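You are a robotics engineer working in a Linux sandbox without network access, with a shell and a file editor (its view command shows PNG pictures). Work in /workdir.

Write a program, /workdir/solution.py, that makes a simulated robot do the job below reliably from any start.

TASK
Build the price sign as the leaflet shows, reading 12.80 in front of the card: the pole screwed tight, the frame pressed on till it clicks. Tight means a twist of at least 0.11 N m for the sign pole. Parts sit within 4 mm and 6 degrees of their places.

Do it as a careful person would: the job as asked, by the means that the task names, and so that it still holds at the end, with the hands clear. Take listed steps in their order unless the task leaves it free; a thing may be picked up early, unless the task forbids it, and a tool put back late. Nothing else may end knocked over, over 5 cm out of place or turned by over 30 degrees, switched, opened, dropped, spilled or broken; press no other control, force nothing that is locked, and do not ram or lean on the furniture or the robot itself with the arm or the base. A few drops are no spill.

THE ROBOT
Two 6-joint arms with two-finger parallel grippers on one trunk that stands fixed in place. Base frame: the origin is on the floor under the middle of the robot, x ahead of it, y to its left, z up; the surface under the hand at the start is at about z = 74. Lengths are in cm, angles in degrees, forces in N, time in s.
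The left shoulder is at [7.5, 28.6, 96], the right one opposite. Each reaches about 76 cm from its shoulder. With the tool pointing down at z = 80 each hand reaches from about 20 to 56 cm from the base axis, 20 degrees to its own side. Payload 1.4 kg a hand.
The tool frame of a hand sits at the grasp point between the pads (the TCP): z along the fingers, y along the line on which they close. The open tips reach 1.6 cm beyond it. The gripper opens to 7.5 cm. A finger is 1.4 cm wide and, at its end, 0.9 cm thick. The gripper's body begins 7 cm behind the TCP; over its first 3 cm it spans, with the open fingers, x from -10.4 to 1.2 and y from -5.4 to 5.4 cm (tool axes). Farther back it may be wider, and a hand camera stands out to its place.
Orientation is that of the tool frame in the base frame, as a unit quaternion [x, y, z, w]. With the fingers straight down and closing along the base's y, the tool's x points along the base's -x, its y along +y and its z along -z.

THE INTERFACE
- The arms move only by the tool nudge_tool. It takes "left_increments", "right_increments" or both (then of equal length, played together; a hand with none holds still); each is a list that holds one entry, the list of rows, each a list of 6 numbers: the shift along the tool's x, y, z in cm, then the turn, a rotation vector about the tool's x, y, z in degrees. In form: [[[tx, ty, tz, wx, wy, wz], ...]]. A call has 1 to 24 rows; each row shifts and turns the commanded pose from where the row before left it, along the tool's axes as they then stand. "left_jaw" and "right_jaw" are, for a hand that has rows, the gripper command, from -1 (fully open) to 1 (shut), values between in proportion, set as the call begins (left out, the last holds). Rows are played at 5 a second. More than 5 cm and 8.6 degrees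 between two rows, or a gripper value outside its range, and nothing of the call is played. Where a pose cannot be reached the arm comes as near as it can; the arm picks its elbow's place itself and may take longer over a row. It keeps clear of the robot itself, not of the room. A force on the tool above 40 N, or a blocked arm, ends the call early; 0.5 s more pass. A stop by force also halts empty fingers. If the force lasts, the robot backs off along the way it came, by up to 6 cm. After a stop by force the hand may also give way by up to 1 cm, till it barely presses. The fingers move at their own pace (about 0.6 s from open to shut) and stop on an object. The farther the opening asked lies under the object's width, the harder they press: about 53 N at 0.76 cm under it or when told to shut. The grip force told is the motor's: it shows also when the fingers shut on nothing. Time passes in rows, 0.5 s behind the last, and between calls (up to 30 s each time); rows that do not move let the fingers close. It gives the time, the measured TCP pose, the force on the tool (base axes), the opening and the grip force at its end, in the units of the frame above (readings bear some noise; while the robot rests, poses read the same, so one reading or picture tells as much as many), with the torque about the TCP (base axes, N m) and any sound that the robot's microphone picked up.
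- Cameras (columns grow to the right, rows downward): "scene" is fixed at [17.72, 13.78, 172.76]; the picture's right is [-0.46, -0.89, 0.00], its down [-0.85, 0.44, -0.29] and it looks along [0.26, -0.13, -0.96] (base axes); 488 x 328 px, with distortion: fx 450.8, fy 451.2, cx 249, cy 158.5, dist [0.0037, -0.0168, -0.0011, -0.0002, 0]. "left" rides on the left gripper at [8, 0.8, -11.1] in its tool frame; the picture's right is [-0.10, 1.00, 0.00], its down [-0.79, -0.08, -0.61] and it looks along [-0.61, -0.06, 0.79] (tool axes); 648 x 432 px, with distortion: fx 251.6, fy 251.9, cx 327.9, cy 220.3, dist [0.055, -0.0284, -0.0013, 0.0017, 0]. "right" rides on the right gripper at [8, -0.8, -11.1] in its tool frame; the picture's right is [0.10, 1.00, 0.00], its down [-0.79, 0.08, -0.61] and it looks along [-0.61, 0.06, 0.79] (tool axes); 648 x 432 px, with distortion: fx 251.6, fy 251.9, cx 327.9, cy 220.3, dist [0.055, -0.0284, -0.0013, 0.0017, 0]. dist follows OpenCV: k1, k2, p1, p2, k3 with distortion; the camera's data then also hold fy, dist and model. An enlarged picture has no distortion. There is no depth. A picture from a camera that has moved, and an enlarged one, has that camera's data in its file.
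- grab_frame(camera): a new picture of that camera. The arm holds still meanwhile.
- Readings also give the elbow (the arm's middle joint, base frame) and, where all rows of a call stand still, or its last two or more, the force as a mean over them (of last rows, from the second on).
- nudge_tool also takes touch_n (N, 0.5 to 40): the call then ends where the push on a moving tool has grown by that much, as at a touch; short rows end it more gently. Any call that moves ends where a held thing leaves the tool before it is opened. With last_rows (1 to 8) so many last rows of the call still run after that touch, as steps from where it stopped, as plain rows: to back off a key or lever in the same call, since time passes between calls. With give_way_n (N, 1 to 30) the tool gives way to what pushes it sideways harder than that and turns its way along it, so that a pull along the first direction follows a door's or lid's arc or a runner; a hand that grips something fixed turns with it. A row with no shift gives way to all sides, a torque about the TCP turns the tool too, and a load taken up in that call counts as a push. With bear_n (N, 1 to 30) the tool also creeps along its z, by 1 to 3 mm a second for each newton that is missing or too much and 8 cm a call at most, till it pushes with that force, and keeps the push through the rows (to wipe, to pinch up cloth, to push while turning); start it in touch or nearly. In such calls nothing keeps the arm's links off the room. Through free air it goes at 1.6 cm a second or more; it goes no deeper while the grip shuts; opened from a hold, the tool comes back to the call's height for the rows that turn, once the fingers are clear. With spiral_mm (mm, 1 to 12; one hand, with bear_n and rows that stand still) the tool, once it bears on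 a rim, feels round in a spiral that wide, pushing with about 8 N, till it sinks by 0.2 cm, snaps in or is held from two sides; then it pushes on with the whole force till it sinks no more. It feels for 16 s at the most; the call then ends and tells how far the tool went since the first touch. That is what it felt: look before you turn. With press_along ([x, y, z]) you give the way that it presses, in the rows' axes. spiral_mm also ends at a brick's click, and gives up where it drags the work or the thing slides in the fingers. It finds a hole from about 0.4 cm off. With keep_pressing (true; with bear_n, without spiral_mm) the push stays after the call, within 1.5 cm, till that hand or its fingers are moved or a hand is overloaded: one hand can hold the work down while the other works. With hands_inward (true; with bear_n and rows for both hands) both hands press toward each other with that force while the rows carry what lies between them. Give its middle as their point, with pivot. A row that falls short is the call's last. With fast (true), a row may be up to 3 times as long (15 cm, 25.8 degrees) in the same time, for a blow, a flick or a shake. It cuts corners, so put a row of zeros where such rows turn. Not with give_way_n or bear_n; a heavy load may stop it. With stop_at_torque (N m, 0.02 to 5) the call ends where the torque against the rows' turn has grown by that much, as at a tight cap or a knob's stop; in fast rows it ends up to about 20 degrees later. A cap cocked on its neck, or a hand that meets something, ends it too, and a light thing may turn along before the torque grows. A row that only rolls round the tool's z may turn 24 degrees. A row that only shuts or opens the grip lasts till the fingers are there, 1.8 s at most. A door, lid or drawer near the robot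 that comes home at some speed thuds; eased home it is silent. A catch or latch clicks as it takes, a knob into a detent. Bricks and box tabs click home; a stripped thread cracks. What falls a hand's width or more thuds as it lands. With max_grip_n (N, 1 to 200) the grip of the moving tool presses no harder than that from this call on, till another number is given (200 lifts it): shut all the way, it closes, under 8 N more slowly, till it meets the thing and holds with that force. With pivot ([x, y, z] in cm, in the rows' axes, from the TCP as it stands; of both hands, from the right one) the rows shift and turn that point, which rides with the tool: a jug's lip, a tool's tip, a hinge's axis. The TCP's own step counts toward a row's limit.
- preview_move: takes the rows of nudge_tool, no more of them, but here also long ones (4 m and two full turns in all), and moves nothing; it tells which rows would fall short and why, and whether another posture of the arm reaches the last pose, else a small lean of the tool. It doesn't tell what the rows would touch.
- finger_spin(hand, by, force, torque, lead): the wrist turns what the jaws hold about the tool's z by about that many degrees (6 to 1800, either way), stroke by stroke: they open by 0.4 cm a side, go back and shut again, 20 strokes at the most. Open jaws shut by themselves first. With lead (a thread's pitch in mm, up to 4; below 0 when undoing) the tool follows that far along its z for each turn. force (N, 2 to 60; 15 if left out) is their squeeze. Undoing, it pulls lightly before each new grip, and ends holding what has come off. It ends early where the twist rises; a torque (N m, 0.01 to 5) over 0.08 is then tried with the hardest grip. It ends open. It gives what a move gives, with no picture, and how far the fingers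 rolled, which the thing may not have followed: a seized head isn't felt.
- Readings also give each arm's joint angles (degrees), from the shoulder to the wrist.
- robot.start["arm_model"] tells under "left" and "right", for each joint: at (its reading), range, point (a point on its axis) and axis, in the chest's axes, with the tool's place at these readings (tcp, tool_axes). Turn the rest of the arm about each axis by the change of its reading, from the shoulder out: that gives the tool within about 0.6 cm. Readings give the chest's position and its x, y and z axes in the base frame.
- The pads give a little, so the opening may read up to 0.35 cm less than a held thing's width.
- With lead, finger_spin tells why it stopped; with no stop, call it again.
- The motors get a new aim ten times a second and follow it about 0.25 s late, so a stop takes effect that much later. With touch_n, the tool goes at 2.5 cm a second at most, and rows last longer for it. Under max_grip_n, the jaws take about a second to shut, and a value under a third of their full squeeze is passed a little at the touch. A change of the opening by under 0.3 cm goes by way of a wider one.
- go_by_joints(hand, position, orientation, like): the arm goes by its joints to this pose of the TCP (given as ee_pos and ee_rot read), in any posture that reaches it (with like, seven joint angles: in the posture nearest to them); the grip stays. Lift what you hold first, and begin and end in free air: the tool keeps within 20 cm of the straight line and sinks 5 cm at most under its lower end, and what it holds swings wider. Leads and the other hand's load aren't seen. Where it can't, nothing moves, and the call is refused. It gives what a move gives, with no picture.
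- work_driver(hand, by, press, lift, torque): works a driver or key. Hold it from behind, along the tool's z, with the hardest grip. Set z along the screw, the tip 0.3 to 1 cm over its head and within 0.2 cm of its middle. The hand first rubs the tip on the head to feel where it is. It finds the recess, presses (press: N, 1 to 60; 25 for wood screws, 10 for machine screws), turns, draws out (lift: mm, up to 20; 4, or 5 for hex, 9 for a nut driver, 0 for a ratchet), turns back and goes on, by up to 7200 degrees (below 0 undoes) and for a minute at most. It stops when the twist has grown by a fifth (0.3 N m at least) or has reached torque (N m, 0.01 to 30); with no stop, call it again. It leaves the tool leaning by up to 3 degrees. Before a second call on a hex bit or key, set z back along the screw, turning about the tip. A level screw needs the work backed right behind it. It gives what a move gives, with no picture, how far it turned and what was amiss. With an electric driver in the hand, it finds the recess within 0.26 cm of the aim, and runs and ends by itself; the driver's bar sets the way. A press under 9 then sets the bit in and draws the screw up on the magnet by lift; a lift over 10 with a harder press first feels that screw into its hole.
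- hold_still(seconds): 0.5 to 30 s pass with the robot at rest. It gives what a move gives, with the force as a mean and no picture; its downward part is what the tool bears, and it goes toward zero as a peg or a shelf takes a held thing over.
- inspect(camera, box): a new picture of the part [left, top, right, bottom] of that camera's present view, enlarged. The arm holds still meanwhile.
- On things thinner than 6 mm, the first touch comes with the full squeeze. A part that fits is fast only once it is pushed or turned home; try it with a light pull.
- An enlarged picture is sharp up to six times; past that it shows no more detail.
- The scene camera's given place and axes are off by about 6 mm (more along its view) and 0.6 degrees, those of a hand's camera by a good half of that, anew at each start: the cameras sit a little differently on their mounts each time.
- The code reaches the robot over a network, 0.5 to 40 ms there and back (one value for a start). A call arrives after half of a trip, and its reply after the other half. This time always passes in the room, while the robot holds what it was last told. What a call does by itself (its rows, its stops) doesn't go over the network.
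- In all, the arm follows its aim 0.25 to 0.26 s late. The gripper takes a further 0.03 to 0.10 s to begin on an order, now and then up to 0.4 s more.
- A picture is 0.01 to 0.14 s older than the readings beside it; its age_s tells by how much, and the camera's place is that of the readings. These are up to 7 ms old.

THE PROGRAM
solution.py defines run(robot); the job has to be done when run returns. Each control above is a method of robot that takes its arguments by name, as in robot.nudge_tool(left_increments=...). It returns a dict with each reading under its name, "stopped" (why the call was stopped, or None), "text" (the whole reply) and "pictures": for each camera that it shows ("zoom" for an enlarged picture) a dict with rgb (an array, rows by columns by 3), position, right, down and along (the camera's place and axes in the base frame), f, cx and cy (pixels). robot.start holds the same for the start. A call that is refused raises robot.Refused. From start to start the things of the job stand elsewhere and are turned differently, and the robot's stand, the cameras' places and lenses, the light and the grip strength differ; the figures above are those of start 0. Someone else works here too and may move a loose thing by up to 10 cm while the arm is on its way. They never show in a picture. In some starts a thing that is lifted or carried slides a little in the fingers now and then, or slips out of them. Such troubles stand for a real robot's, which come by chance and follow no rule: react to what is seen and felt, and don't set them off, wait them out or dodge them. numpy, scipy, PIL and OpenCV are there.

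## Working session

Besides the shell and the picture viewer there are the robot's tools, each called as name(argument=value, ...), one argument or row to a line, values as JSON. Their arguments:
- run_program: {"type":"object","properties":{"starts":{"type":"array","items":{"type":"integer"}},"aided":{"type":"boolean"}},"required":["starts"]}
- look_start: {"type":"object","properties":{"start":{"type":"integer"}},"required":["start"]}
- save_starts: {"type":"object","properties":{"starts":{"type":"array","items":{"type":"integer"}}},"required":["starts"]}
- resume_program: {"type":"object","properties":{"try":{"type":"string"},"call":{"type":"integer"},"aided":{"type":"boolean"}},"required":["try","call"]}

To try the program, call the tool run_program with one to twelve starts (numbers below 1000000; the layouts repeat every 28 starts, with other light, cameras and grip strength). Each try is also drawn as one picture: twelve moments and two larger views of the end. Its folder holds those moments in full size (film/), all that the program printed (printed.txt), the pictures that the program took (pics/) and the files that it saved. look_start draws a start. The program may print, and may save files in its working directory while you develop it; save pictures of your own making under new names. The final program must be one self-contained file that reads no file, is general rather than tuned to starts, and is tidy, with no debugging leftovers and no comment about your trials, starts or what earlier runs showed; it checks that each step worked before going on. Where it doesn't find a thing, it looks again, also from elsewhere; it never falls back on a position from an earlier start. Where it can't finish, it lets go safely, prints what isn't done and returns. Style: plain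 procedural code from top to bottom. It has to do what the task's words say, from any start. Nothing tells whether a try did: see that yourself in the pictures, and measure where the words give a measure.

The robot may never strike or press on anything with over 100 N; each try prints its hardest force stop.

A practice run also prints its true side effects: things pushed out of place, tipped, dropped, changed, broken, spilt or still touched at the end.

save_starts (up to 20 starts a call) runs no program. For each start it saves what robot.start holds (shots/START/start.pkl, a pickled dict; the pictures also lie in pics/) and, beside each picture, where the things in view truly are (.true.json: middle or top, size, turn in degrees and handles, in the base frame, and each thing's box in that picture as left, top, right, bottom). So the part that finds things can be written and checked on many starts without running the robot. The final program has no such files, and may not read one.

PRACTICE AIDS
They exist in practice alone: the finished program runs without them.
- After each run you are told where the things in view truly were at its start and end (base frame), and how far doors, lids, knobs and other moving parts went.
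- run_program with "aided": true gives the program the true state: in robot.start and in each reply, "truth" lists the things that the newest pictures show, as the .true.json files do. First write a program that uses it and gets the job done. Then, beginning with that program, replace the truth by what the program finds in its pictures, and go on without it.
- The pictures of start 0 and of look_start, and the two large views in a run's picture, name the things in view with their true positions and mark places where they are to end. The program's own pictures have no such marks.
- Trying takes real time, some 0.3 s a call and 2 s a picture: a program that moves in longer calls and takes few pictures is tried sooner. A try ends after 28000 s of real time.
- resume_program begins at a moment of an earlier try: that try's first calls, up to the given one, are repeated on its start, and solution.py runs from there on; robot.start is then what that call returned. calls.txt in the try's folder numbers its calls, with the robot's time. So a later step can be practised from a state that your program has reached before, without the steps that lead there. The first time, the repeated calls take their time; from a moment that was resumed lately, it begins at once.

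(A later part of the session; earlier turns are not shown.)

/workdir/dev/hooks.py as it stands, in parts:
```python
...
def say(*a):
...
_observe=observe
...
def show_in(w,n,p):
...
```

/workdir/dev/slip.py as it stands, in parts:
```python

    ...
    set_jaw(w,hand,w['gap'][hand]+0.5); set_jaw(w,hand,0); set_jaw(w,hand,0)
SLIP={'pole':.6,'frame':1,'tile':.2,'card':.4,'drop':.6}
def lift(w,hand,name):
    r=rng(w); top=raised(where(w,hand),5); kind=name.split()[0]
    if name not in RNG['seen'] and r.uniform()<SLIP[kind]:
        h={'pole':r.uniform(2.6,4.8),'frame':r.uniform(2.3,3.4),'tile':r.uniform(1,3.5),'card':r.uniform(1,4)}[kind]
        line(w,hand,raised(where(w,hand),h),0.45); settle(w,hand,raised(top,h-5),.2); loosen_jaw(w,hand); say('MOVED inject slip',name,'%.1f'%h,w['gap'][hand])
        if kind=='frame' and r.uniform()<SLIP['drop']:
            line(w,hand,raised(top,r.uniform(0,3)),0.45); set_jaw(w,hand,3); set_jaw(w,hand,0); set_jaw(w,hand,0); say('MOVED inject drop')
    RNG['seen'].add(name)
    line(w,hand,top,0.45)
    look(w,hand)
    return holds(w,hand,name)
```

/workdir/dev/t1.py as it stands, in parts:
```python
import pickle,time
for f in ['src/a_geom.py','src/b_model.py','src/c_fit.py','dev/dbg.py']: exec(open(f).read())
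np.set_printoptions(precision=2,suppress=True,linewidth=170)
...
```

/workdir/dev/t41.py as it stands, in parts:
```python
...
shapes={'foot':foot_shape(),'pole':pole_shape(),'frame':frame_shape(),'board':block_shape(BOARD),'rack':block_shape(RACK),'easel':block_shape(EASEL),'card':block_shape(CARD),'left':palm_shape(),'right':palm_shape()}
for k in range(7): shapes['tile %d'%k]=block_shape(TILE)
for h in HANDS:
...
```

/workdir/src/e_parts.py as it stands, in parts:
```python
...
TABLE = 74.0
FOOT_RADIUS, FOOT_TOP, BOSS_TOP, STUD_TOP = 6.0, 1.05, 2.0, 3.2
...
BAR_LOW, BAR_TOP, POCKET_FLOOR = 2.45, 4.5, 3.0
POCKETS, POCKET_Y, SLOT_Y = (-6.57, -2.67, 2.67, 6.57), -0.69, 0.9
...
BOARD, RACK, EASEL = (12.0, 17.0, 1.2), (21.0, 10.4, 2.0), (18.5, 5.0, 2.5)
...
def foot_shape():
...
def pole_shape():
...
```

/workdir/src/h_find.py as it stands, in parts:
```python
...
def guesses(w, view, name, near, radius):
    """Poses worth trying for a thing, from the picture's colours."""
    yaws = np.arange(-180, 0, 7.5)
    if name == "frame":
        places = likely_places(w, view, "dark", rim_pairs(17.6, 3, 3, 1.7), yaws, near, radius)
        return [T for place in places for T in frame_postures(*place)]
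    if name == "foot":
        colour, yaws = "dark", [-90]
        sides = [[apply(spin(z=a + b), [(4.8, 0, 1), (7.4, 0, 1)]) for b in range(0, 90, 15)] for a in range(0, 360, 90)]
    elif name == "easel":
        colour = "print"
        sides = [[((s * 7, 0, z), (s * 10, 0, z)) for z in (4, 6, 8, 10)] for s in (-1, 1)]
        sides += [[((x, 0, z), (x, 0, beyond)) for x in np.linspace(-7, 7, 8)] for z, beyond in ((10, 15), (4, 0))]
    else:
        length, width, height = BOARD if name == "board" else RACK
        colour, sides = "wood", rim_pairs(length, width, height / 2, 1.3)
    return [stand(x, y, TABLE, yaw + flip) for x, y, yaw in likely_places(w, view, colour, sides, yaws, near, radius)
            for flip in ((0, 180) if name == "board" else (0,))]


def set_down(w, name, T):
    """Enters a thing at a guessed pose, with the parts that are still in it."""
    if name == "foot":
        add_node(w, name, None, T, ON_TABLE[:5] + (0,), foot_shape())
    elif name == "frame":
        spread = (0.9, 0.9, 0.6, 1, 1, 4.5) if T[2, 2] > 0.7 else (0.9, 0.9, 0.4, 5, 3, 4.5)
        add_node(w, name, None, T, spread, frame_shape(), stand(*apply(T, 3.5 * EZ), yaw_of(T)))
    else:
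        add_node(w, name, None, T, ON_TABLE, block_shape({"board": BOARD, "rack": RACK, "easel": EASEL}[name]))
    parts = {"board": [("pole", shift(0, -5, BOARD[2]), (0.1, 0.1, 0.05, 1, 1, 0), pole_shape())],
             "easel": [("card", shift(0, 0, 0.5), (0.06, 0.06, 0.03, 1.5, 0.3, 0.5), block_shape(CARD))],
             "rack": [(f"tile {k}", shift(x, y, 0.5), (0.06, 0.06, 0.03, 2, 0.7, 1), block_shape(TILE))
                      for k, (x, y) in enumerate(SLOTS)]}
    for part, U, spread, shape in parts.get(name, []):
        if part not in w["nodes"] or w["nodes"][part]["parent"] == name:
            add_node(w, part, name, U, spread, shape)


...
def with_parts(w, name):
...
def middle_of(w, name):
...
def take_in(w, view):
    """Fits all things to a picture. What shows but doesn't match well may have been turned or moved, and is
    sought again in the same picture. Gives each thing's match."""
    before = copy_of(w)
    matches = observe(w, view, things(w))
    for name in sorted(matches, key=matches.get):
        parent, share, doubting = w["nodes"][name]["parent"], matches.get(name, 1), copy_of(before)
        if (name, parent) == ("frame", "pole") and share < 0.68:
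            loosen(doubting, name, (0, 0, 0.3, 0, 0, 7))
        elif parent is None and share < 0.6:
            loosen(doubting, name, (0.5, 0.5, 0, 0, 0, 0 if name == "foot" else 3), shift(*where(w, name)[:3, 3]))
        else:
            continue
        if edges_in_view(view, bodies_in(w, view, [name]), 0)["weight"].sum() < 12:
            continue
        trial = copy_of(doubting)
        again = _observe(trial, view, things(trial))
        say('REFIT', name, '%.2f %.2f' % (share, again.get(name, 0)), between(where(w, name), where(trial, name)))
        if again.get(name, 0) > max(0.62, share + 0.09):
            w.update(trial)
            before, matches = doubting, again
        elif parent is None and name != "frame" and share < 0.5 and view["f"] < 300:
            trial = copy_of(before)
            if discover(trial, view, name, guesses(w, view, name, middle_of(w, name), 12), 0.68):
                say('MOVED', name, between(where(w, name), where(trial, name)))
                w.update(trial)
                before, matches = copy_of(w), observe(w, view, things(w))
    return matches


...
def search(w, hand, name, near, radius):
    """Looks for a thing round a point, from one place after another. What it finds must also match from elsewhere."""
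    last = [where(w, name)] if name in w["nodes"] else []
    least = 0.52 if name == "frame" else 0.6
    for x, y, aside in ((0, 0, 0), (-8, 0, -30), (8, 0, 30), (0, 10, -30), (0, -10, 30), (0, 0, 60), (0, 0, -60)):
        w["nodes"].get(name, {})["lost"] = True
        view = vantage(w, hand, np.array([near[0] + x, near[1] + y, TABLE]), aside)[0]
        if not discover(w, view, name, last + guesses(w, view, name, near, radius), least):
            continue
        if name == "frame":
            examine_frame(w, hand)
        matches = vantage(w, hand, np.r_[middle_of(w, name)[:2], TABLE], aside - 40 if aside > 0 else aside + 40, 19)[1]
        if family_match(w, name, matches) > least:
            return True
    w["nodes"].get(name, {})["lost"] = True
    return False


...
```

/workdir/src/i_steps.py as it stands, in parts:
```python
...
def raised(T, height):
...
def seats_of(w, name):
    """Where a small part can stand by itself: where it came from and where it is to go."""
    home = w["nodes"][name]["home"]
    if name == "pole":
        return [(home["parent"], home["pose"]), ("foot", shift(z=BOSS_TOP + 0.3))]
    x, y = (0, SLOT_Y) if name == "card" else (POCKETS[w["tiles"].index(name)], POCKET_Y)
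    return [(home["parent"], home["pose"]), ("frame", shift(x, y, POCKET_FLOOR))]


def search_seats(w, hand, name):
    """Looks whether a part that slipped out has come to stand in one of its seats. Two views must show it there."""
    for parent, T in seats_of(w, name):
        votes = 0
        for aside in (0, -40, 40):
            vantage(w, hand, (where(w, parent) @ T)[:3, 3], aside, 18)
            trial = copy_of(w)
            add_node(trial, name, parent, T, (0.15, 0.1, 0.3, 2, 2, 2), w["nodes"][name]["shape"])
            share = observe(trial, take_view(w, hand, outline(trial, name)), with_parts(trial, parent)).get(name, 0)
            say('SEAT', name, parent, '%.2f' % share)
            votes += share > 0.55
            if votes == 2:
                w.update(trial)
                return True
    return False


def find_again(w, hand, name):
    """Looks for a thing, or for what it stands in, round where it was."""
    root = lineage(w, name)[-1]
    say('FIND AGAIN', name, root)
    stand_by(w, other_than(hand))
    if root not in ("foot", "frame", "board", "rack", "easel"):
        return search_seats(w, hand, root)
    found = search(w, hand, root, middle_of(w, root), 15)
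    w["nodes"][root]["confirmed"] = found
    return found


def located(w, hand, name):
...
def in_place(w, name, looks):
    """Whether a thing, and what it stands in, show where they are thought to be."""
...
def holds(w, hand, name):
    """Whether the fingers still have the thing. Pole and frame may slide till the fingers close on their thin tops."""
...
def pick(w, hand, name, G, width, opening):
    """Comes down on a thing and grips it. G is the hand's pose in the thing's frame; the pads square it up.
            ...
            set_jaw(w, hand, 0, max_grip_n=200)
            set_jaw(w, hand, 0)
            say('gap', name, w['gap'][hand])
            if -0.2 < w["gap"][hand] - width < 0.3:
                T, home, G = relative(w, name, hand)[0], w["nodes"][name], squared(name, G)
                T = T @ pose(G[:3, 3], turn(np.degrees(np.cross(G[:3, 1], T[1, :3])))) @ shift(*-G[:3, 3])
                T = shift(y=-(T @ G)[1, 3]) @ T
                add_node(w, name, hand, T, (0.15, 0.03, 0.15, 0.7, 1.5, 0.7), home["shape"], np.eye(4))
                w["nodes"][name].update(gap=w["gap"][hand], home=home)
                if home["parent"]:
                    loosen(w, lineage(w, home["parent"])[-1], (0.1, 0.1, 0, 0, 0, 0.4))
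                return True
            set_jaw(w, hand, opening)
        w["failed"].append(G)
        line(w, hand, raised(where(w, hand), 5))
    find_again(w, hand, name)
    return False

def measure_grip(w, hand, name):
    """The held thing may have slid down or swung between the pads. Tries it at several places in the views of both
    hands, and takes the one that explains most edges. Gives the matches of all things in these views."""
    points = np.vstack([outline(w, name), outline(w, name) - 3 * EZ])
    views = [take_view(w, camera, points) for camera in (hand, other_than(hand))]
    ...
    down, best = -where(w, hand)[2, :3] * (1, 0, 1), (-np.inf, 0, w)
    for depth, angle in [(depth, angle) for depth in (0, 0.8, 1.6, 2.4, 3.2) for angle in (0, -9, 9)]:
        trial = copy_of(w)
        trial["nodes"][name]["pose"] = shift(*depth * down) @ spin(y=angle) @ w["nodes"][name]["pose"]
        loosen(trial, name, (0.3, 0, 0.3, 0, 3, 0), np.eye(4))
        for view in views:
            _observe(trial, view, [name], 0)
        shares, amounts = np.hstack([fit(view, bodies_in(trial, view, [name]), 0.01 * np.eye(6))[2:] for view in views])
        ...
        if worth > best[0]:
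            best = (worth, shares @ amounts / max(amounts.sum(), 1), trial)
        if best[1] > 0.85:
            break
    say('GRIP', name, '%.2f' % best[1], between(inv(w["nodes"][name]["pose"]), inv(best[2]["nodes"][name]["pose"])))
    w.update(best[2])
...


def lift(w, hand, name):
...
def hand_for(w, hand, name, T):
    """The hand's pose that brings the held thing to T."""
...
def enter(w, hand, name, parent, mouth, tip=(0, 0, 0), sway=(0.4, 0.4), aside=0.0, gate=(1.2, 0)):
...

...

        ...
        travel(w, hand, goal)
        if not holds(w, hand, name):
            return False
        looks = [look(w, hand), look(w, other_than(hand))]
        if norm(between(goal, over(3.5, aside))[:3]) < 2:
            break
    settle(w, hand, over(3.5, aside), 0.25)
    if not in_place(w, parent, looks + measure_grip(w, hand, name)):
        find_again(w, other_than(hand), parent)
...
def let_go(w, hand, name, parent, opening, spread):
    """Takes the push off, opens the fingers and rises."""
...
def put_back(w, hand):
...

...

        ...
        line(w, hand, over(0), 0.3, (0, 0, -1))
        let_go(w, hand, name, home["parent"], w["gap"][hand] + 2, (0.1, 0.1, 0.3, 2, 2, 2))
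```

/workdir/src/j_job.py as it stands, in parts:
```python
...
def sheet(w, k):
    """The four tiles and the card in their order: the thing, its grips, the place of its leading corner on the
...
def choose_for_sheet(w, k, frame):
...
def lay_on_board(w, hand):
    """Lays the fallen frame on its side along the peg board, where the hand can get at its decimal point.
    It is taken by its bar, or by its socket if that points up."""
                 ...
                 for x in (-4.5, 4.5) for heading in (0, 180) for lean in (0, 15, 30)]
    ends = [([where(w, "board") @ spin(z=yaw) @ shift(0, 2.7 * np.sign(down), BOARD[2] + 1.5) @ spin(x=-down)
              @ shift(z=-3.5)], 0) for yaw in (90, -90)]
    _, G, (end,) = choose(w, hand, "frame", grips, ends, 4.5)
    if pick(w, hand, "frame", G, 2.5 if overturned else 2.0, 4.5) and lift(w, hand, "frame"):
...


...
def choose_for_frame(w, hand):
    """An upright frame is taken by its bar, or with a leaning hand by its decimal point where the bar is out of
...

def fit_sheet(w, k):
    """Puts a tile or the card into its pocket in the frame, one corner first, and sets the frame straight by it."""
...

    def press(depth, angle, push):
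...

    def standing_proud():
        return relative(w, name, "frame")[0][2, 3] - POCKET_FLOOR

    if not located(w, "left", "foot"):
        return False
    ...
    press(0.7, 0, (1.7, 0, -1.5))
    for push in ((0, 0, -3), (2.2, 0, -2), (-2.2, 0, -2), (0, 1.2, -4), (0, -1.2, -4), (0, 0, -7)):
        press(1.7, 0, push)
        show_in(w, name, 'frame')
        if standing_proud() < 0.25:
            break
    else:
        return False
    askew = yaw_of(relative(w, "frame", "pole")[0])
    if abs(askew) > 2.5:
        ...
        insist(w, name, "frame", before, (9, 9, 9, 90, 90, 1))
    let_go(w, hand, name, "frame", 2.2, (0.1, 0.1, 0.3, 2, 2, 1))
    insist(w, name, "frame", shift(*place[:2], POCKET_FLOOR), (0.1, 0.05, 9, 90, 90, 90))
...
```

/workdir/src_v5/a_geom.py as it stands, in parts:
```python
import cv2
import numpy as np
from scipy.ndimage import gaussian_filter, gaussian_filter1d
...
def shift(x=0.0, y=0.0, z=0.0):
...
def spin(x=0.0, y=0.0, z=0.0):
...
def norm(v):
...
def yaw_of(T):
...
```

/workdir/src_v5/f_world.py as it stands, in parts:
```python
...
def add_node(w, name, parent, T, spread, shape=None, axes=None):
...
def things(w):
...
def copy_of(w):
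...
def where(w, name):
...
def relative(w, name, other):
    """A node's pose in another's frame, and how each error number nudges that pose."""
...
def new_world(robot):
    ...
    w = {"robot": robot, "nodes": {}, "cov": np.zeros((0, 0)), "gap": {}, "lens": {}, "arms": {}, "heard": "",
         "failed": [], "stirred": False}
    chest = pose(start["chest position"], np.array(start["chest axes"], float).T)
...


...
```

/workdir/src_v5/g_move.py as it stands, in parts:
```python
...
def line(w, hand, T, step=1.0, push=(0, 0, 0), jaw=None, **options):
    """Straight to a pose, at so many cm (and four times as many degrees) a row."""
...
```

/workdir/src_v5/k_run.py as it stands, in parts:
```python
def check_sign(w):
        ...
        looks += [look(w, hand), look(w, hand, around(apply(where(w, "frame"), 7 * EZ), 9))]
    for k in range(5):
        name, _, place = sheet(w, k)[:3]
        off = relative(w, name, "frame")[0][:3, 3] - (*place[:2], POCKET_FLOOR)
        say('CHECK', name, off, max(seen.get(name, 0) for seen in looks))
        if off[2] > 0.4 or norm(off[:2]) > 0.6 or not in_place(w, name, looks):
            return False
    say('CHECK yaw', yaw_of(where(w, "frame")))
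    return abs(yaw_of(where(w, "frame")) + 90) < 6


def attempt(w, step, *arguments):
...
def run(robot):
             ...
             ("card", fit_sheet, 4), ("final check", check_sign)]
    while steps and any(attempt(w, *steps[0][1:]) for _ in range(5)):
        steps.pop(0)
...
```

```bash
cd /workdir && python3 - <<'E'
import sys; sys.path.insert(0,'dev'); from ed import sub
# grip measurement
sub('i_steps.py','''    for depth, angle in [(depth, angle) for depth in (0, 0.8, 1.6, 2.4, 3.2) for angle in (0, -9, 9)]:
''','''    for angle, depth, order in product((0, -9, 9, -18, 18, -27, 27), (0, 0.8, 1.6, 2.4, 3.2), (1, -1)):
        if best[1] > (0.85 if abs(angle) < 10 else 0.58):
            break
''')
sub('i_steps.py','''        for view in views:
            _observe(trial''','''        for view in views[::order]:
            _observe(trial''')
sub('i_steps.py','''        if best[1] > 0.85:
            break
    say('GRIP\'''','''    say('GRIP\'''')
sub('a_geom.py','''import cv2
''','''from itertools import product

import cv2
''')
# standing pole
sub('h_find.py','''    yaws = np.arange(-180, 0, 7.5)
    if name == "frame":''','''    yaws = np.arange(-180, 0, 7.5)
    if name == "pole":
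        return [shift(near[0] + x, near[1] + y, TABLE + 0.8) for x, y in product((0, -3, 3, -6, 6), repeat=2)]
    if name == "frame":''')
sub('h_find.py','''foot_shape())
    elif name == "frame":''','''foot_shape())
    elif name == "pole":
        add_node(w, name, None, T, (1.2, 1.2, 0.6, 1, 1, 0), pole_shape())
    elif name == "frame":''')
sub('h_find.py','''    least = 0.52 if name == "frame" else 0.6''','''    least = 0.52 if name in ("frame", "pole") else 0.6''')
sub('h_find.py','''parent is None and name != "frame" and share''','''parent is None and name not in ("frame", "pole") and share''')
sub('i_steps.py','''    if root not in ("foot", "frame", "board", "rack", "easel"):
        return search_seats(w, hand, root)
    found = search(w, hand, root, middle_of(w, root), 15)
''','''    found = (root == "pole" or root == "card" or root in w["tiles"]) and search_seats(w, hand, root)
    if root in ("foot", "pole", "frame", "board", "rack", "easel") and not found:
        found = search(w, hand, root, middle_of(w, root), 15)
''')
# laying
sub('j_job.py','''    ends = [([where(w, "board") @ spin(z=yaw) @ shift(0, 2.7 * np.sign(down), BOARD[2] + 1.5) @ spin(x=-down)
              @ shift(z=-3.5)], 0) for yaw in (90, -90)]
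''','''    ends = []
    for yaw, aside, handicap in ((90, 2.2, 0), (-90, 2.2, 0), (0, 0, 1), (180, 0, 1)):
        trial, place = copy_of(w), where(w, "board") @ spin(z=yaw) @ shift(0, aside * np.sign(down), BOARD[2] + 1.5)
        set_down(trial, "frame", place @ spin(x=-down) @ shift(z=-3))
        ends.append(([where(trial, "frame")], handicap + min(choose_for_frame(trial, hand)[0], 15)))
''')
sub('j_job.py','''on its side along the peg board''','''on its side on the peg board''')
# seating
sub('j_job.py','''def fit_sheet(w, k):''','''def sits(w, k, within=0.4):
    """Whether a sheet is down in its pocket: neither standing proud nor hanging beside it."""
    name, _, place = sheet(w, k)[:3]
    x, y, z = relative(w, name, "frame")[0][:3, 3] - (*place[:2], POCKET_FLOOR)
    say('   in frame', name, np.array([x, y, z]) + (*place[:2], POCKET_FLOOR))
    return norm((x, y)) < 0.5 and -0.6 < z < within


def fit_sheet(w, k):''')
sub('j_job.py','''    def standing_proud():
        return relative(w, name, "frame")[0][2, 3] - POCKET_FLOOR

''','')
sub('j_job.py','''    for push in ((0, 0, -3), (2.2, 0, -2), (-2.2, 0, -2), (0, 1.2, -4), (0, -1.2, -4), (0, 0, -7)):
        press(1.7, 0, push)
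        show_in(w, name, 'frame')
        if standing_proud() < 0.25:
            break
    else:
        return False
''','''    for push in ((0, 0, -3), (2.2, 0, -2), (0, 0, -6)):
        press(1.7, 0, push)
        if sits(w, k, 0.25):
            break
    else:
        line(w, hand, raised(where(w, hand), 3), 0.4)
        return False
''')
sub('j_job.py','''2.2, (0.1, 0.1, 0.3, 2, 2, 1))''','''2.2, (0.1, 0.1, 0.18, 2, 2, 1))''')
sub('j_job.py','''    show_in(w, name, 'frame')
    return max(matches.get(name, 0) for matches in seen) > 0.42 and standing_proud() < 0.35''','''    return max(matches.get(name, 0) for matches in seen) > 0.42 and sits(w, k)''')
sub('j_job.py','''    for k in range(5):
        name, _, place = sheet(w, k)[:3]
        off = relative(w, name, "frame")[0][:3, 3] - (*place[:2], POCKET_FLOOR)
        say('CHECK', name, off, max(seen.get(name, 0) for seen in looks))
        if off[2] > 0.4 or norm(off[:2]) > 0.6 or not in_place(w, name, looks):
            return False
    say('CHECK yaw', yaw_of(where(w, "frame")))
    return abs(yaw_of(where(w, "frame")) + 90) < 6
''','''    say('CHECK yaw', yaw_of(where(w, "frame")))
    return (abs(yaw_of(where(w, "frame")) + 90) < 6
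            and all(sits(w, k) and in_place(w, sheet(w, k)[0], looks) for k in range(5)))
''')
sub('j_job.py','''    if not holds(w, hand, name):
        if not (located(w, hand, name) and pick(w, hand, name, choose_for_sheet(w, k, where(w, "frame"))[1], size[1], 2.6)
                and lift(w, hand, name)):
            return False
''','''    if not holds(w, hand, name):
        if not located(w, hand, name):
            return False
        G = choose_for_sheet(w, k, where(w, "frame"))[1]
        if not (pick(w, hand, name, G, size[1], 2.6) and lift(w, hand, name)):
            return False
''')
sub('k_run.py','range(5)','range(7)')
E
grep -n "confirmed" src/*.py
```

```text
src/i_steps.py:71:    w["nodes"][root]["confirmed"] = found
src/i_steps.py:84:            max(family_match(w, root, seen) for seen in looks) > (0.45 if w["nodes"][root].get("confirmed") else 0.62))Traceback (most recent call last):
  File "<stdin>", line 81, in <module>
  File "/workdir/dev/ed.py", line 3, in sub
    s=open(f).read(); assert s.count(a)>=1,(f,a); assert n==0 or s.count(a)==n,(f,a,s.count(a)); open(f,'w').write(s.replace(a,b))
                             ^^^^^^^^^^^^^
AssertionError: ('/workdir/src/j_job.py', '    for k in range(5):\n        name, _, place = sheet(w, k)[:3]\n        off = relative(w, name, "frame")[0][:3, 3] - (*place[:2], POCKET_FLOOR)\n        say(\'CHECK\', name, off, max(seen.get(name, 0) for seen in looks))\n        if off[2] > 0.4 or norm(off[:2]) > 0.6 or not in_place(w, name, looks):\n            return False\n    say(\'CHECK yaw\', yaw_of(where(w, "frame")))\n    return abs(yaw_of(where(w, "frame")) + 90) < 6\n')
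```

```bash
cd /workdir && sed -n '/^def sits/,$p' src/j_job.py; diff src/j_job.py src_v5/j_job.py | grep -c .
```

```text
def sits(w, k, within=0.4):
    """Whether a sheet is down in its pocket: neither standing proud nor hanging beside it."""
    name, _, place = sheet(w, k)[:3]
    x, y, z = relative(w, name, "frame")[0][:3, 3] - (*place[:2], POCKET_FLOOR)
    say('   in frame', name, np.array([x, y, z]) + (*place[:2], POCKET_FLOOR))
    return norm((x, y)) < 0.5 and -0.6 < z < within


def fit_sheet(w, k):
    """Puts a tile or the card into its pocket in the frame, one corner first, and sets the frame straight by it."""
    hand, (name, _, place, size, tilt, inset) = "right", sheet(w, k)

    def press(depth, angle, push):
        T = where(w, "frame") @ raised(tipped(place, size, angle), -depth)
        line(w, hand, hand_for(w, hand, name, T), 0.25, where(w, "frame")[:3, :3] @ push)

    if not located(w, "left", "foot"):
        return False
    if not holds(w, hand, name):
        if not (located(w, hand, name) and pick(w, hand, name, choose_for_sheet(w, k, where(w, "frame"))[1], size[1], 2.6)
                and lift(w, hand, name)):
            return False
    stand_by(w, "left")
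    loosen(w, "frame", (0.05, 0.05, 0.02, 0.2, 0.2, 0.5))
    mouth = shift(-inset) @ tipped(place, size, tilt)
    gate = (1.9, 0) if k == 1 else (0.8, inset + 0.2)  # past the decimal point, which follows the second tile
    if not enter(w, hand, name, "frame", mouth, (size[0] / 2, 0, 0), (0.03, 0.4), inset + 0.2, gate):
        return False
    press(0.65, tilt, (1.7, 0, -0.5))
    press(0.7, 0, (1.7, 0, -1.5))
    for push in ((0, 0, -3), (2.2, 0, -2), (0, 0, -6)):
        press(1.7, 0, push)
        if sits(w, k, 0.25):
            break
    else:
        line(w, hand, raised(where(w, hand), 3), 0.4)
        return False
    askew = yaw_of(relative(w, "frame", "pole")[0])
    if abs(askew) > 2.5:
        say('SQUARING', askew)
        before = relative(w, name, "frame")[0]
        line(w, hand, turned_about(where(w, hand), where(w, "frame")[:3, 3], -askew), 0.3, (0, 0, -2))
        loosen(w, "frame", (0, 0, 0, 0, 0, abs(askew)))
        insist(w, name, "frame", before, (9, 9, 9, 90, 90, 1))
    let_go(w, hand, name, "frame", 2.2, (0.1, 0.1, 0.18, 2, 2, 1))
    insist(w, name, "frame", shift(*place[:2], POCKET_FLOOR), (0.1, 0.05, 9, 90, 90, 90))
    seen = [look(w, "left", outline(w, name)), look(w, hand)]
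    return max(matches.get(name, 0) for matches in seen) > 0.42 and sits(w, k)
77
```

```bash
cd /workdir && python3 - <<'E'
import sys; sys.path.insert(0,'dev'); from ed import sub
sub('k_run.py','''    for k in range(5):
        name, _, place = sheet(w, k)[:3]
        off = relative(w, name, "frame")[0][:3, 3] - (*place[:2], POCKET_FLOOR)
        say('CHECK', name, off, max(seen.get(name, 0) for seen in looks))
        if off[2] > 0.4 or norm(off[:2]) > 0.6 or not in_place(w, name, looks):
            return False
    say('CHECK yaw', yaw_of(where(w, "frame")))
    return abs(yaw_of(where(w, "frame")) + 90) < 6
''','''    say('CHECK yaw', yaw_of(where(w, "frame")))
    return (abs(yaw_of(where(w, "frame")) + 90) < 6
            and all(sits(w, k) and in_place(w, sheet(w, k)[0], looks) for k in range(5)))
''')
sub('j_job.py','''    if not holds(w, hand, name):
        if not (located(w, hand, name) and pick(w, hand, name, choose_for_sheet(w, k, where(w, "frame"))[1], size[1], 2.6)
                and lift(w, hand, name)):
            return False
''','''    if not holds(w, hand, name):
        if not located(w, hand, name):
            return False
        G = choose_for_sheet(w, k, where(w, "frame"))[1]
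        if not (pick(w, hand, name, G, size[1], 2.6) and lift(w, hand, name)):
            return False
''')
sub('k_run.py','for _ in range(5)','for _ in range(7)')
sub('i_steps.py','''    home = w["nodes"][name]["home"]
    if name == "pole":
        return [(home["parent"], home["pose"]), ("foot", shift(z=BOSS_TOP + 0.3))]
    x, y = (0, SLOT_Y) if name == "card" else (POCKETS[w["tiles"].index(name)], POCKET_Y)
    return [(home["parent"], home["pose"]), ("frame", shift(x, y, POCKET_FLOOR))]
''','''    if name == "pole":
        return [w["homes"][name], ("foot", shift(z=BOSS_TOP + 0.3))]
    x, y = (0, SLOT_Y) if name == "card" else (POCKETS[w["tiles"].index(name)], POCKET_Y)
    return [w["homes"][name], ("frame", shift(x, y, POCKET_FLOOR))]
''')
sub('i_steps.py','''                w["nodes"][name].update(gap=w["gap"][hand], home=home)
''','''                w["nodes"][name]["gap"], w["homes"][name] = w["gap"][hand], (home["parent"], home["pose"])
''')
sub('i_steps.py','''        home = w["nodes"][name]["home"]

        def over(height):
            return hand_for(w, hand, name, raised(where(w, home["parent"]) @ home["pose"], height))
''','''        parent, T = w["homes"][name]

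        def over(height):
            return hand_for(w, hand, name, raised(where(w, parent) @ T, height))
''')
sub('i_steps.py','''let_go(w, hand, name, home["parent"], w["gap"]''','''let_go(w, hand, name, parent, w["gap"]''')
sub('f_world.py','''         "failed": [], "stirred": False}''','''         "homes": {}, "failed": [], "stirred": False}''')
sub('i_steps.py','''with_parts(trial, parent)).get(name, 0)''','''things(trial)).get(name, 0)''')
E
sed -i "s/SLIP={'pole':.6,'frame':1,'tile':.2,'card':.4,'drop':.6}/SLIP={'pole':.4,'frame':1,'tile':.25,'card':.7,'drop':.8}/; s/'pole':r.uniform(2.6,4.8)/'pole':r.uniform(2.6,3.9)/; s/'frame':r.uniform(2.3,3.4)/'frame':r.uniform(2.2,2.8)/" dev/slip.py
dev/build.sh dev/hooks.py dev/slip.py dev/run.py
```

```text
1876 solution.py
```

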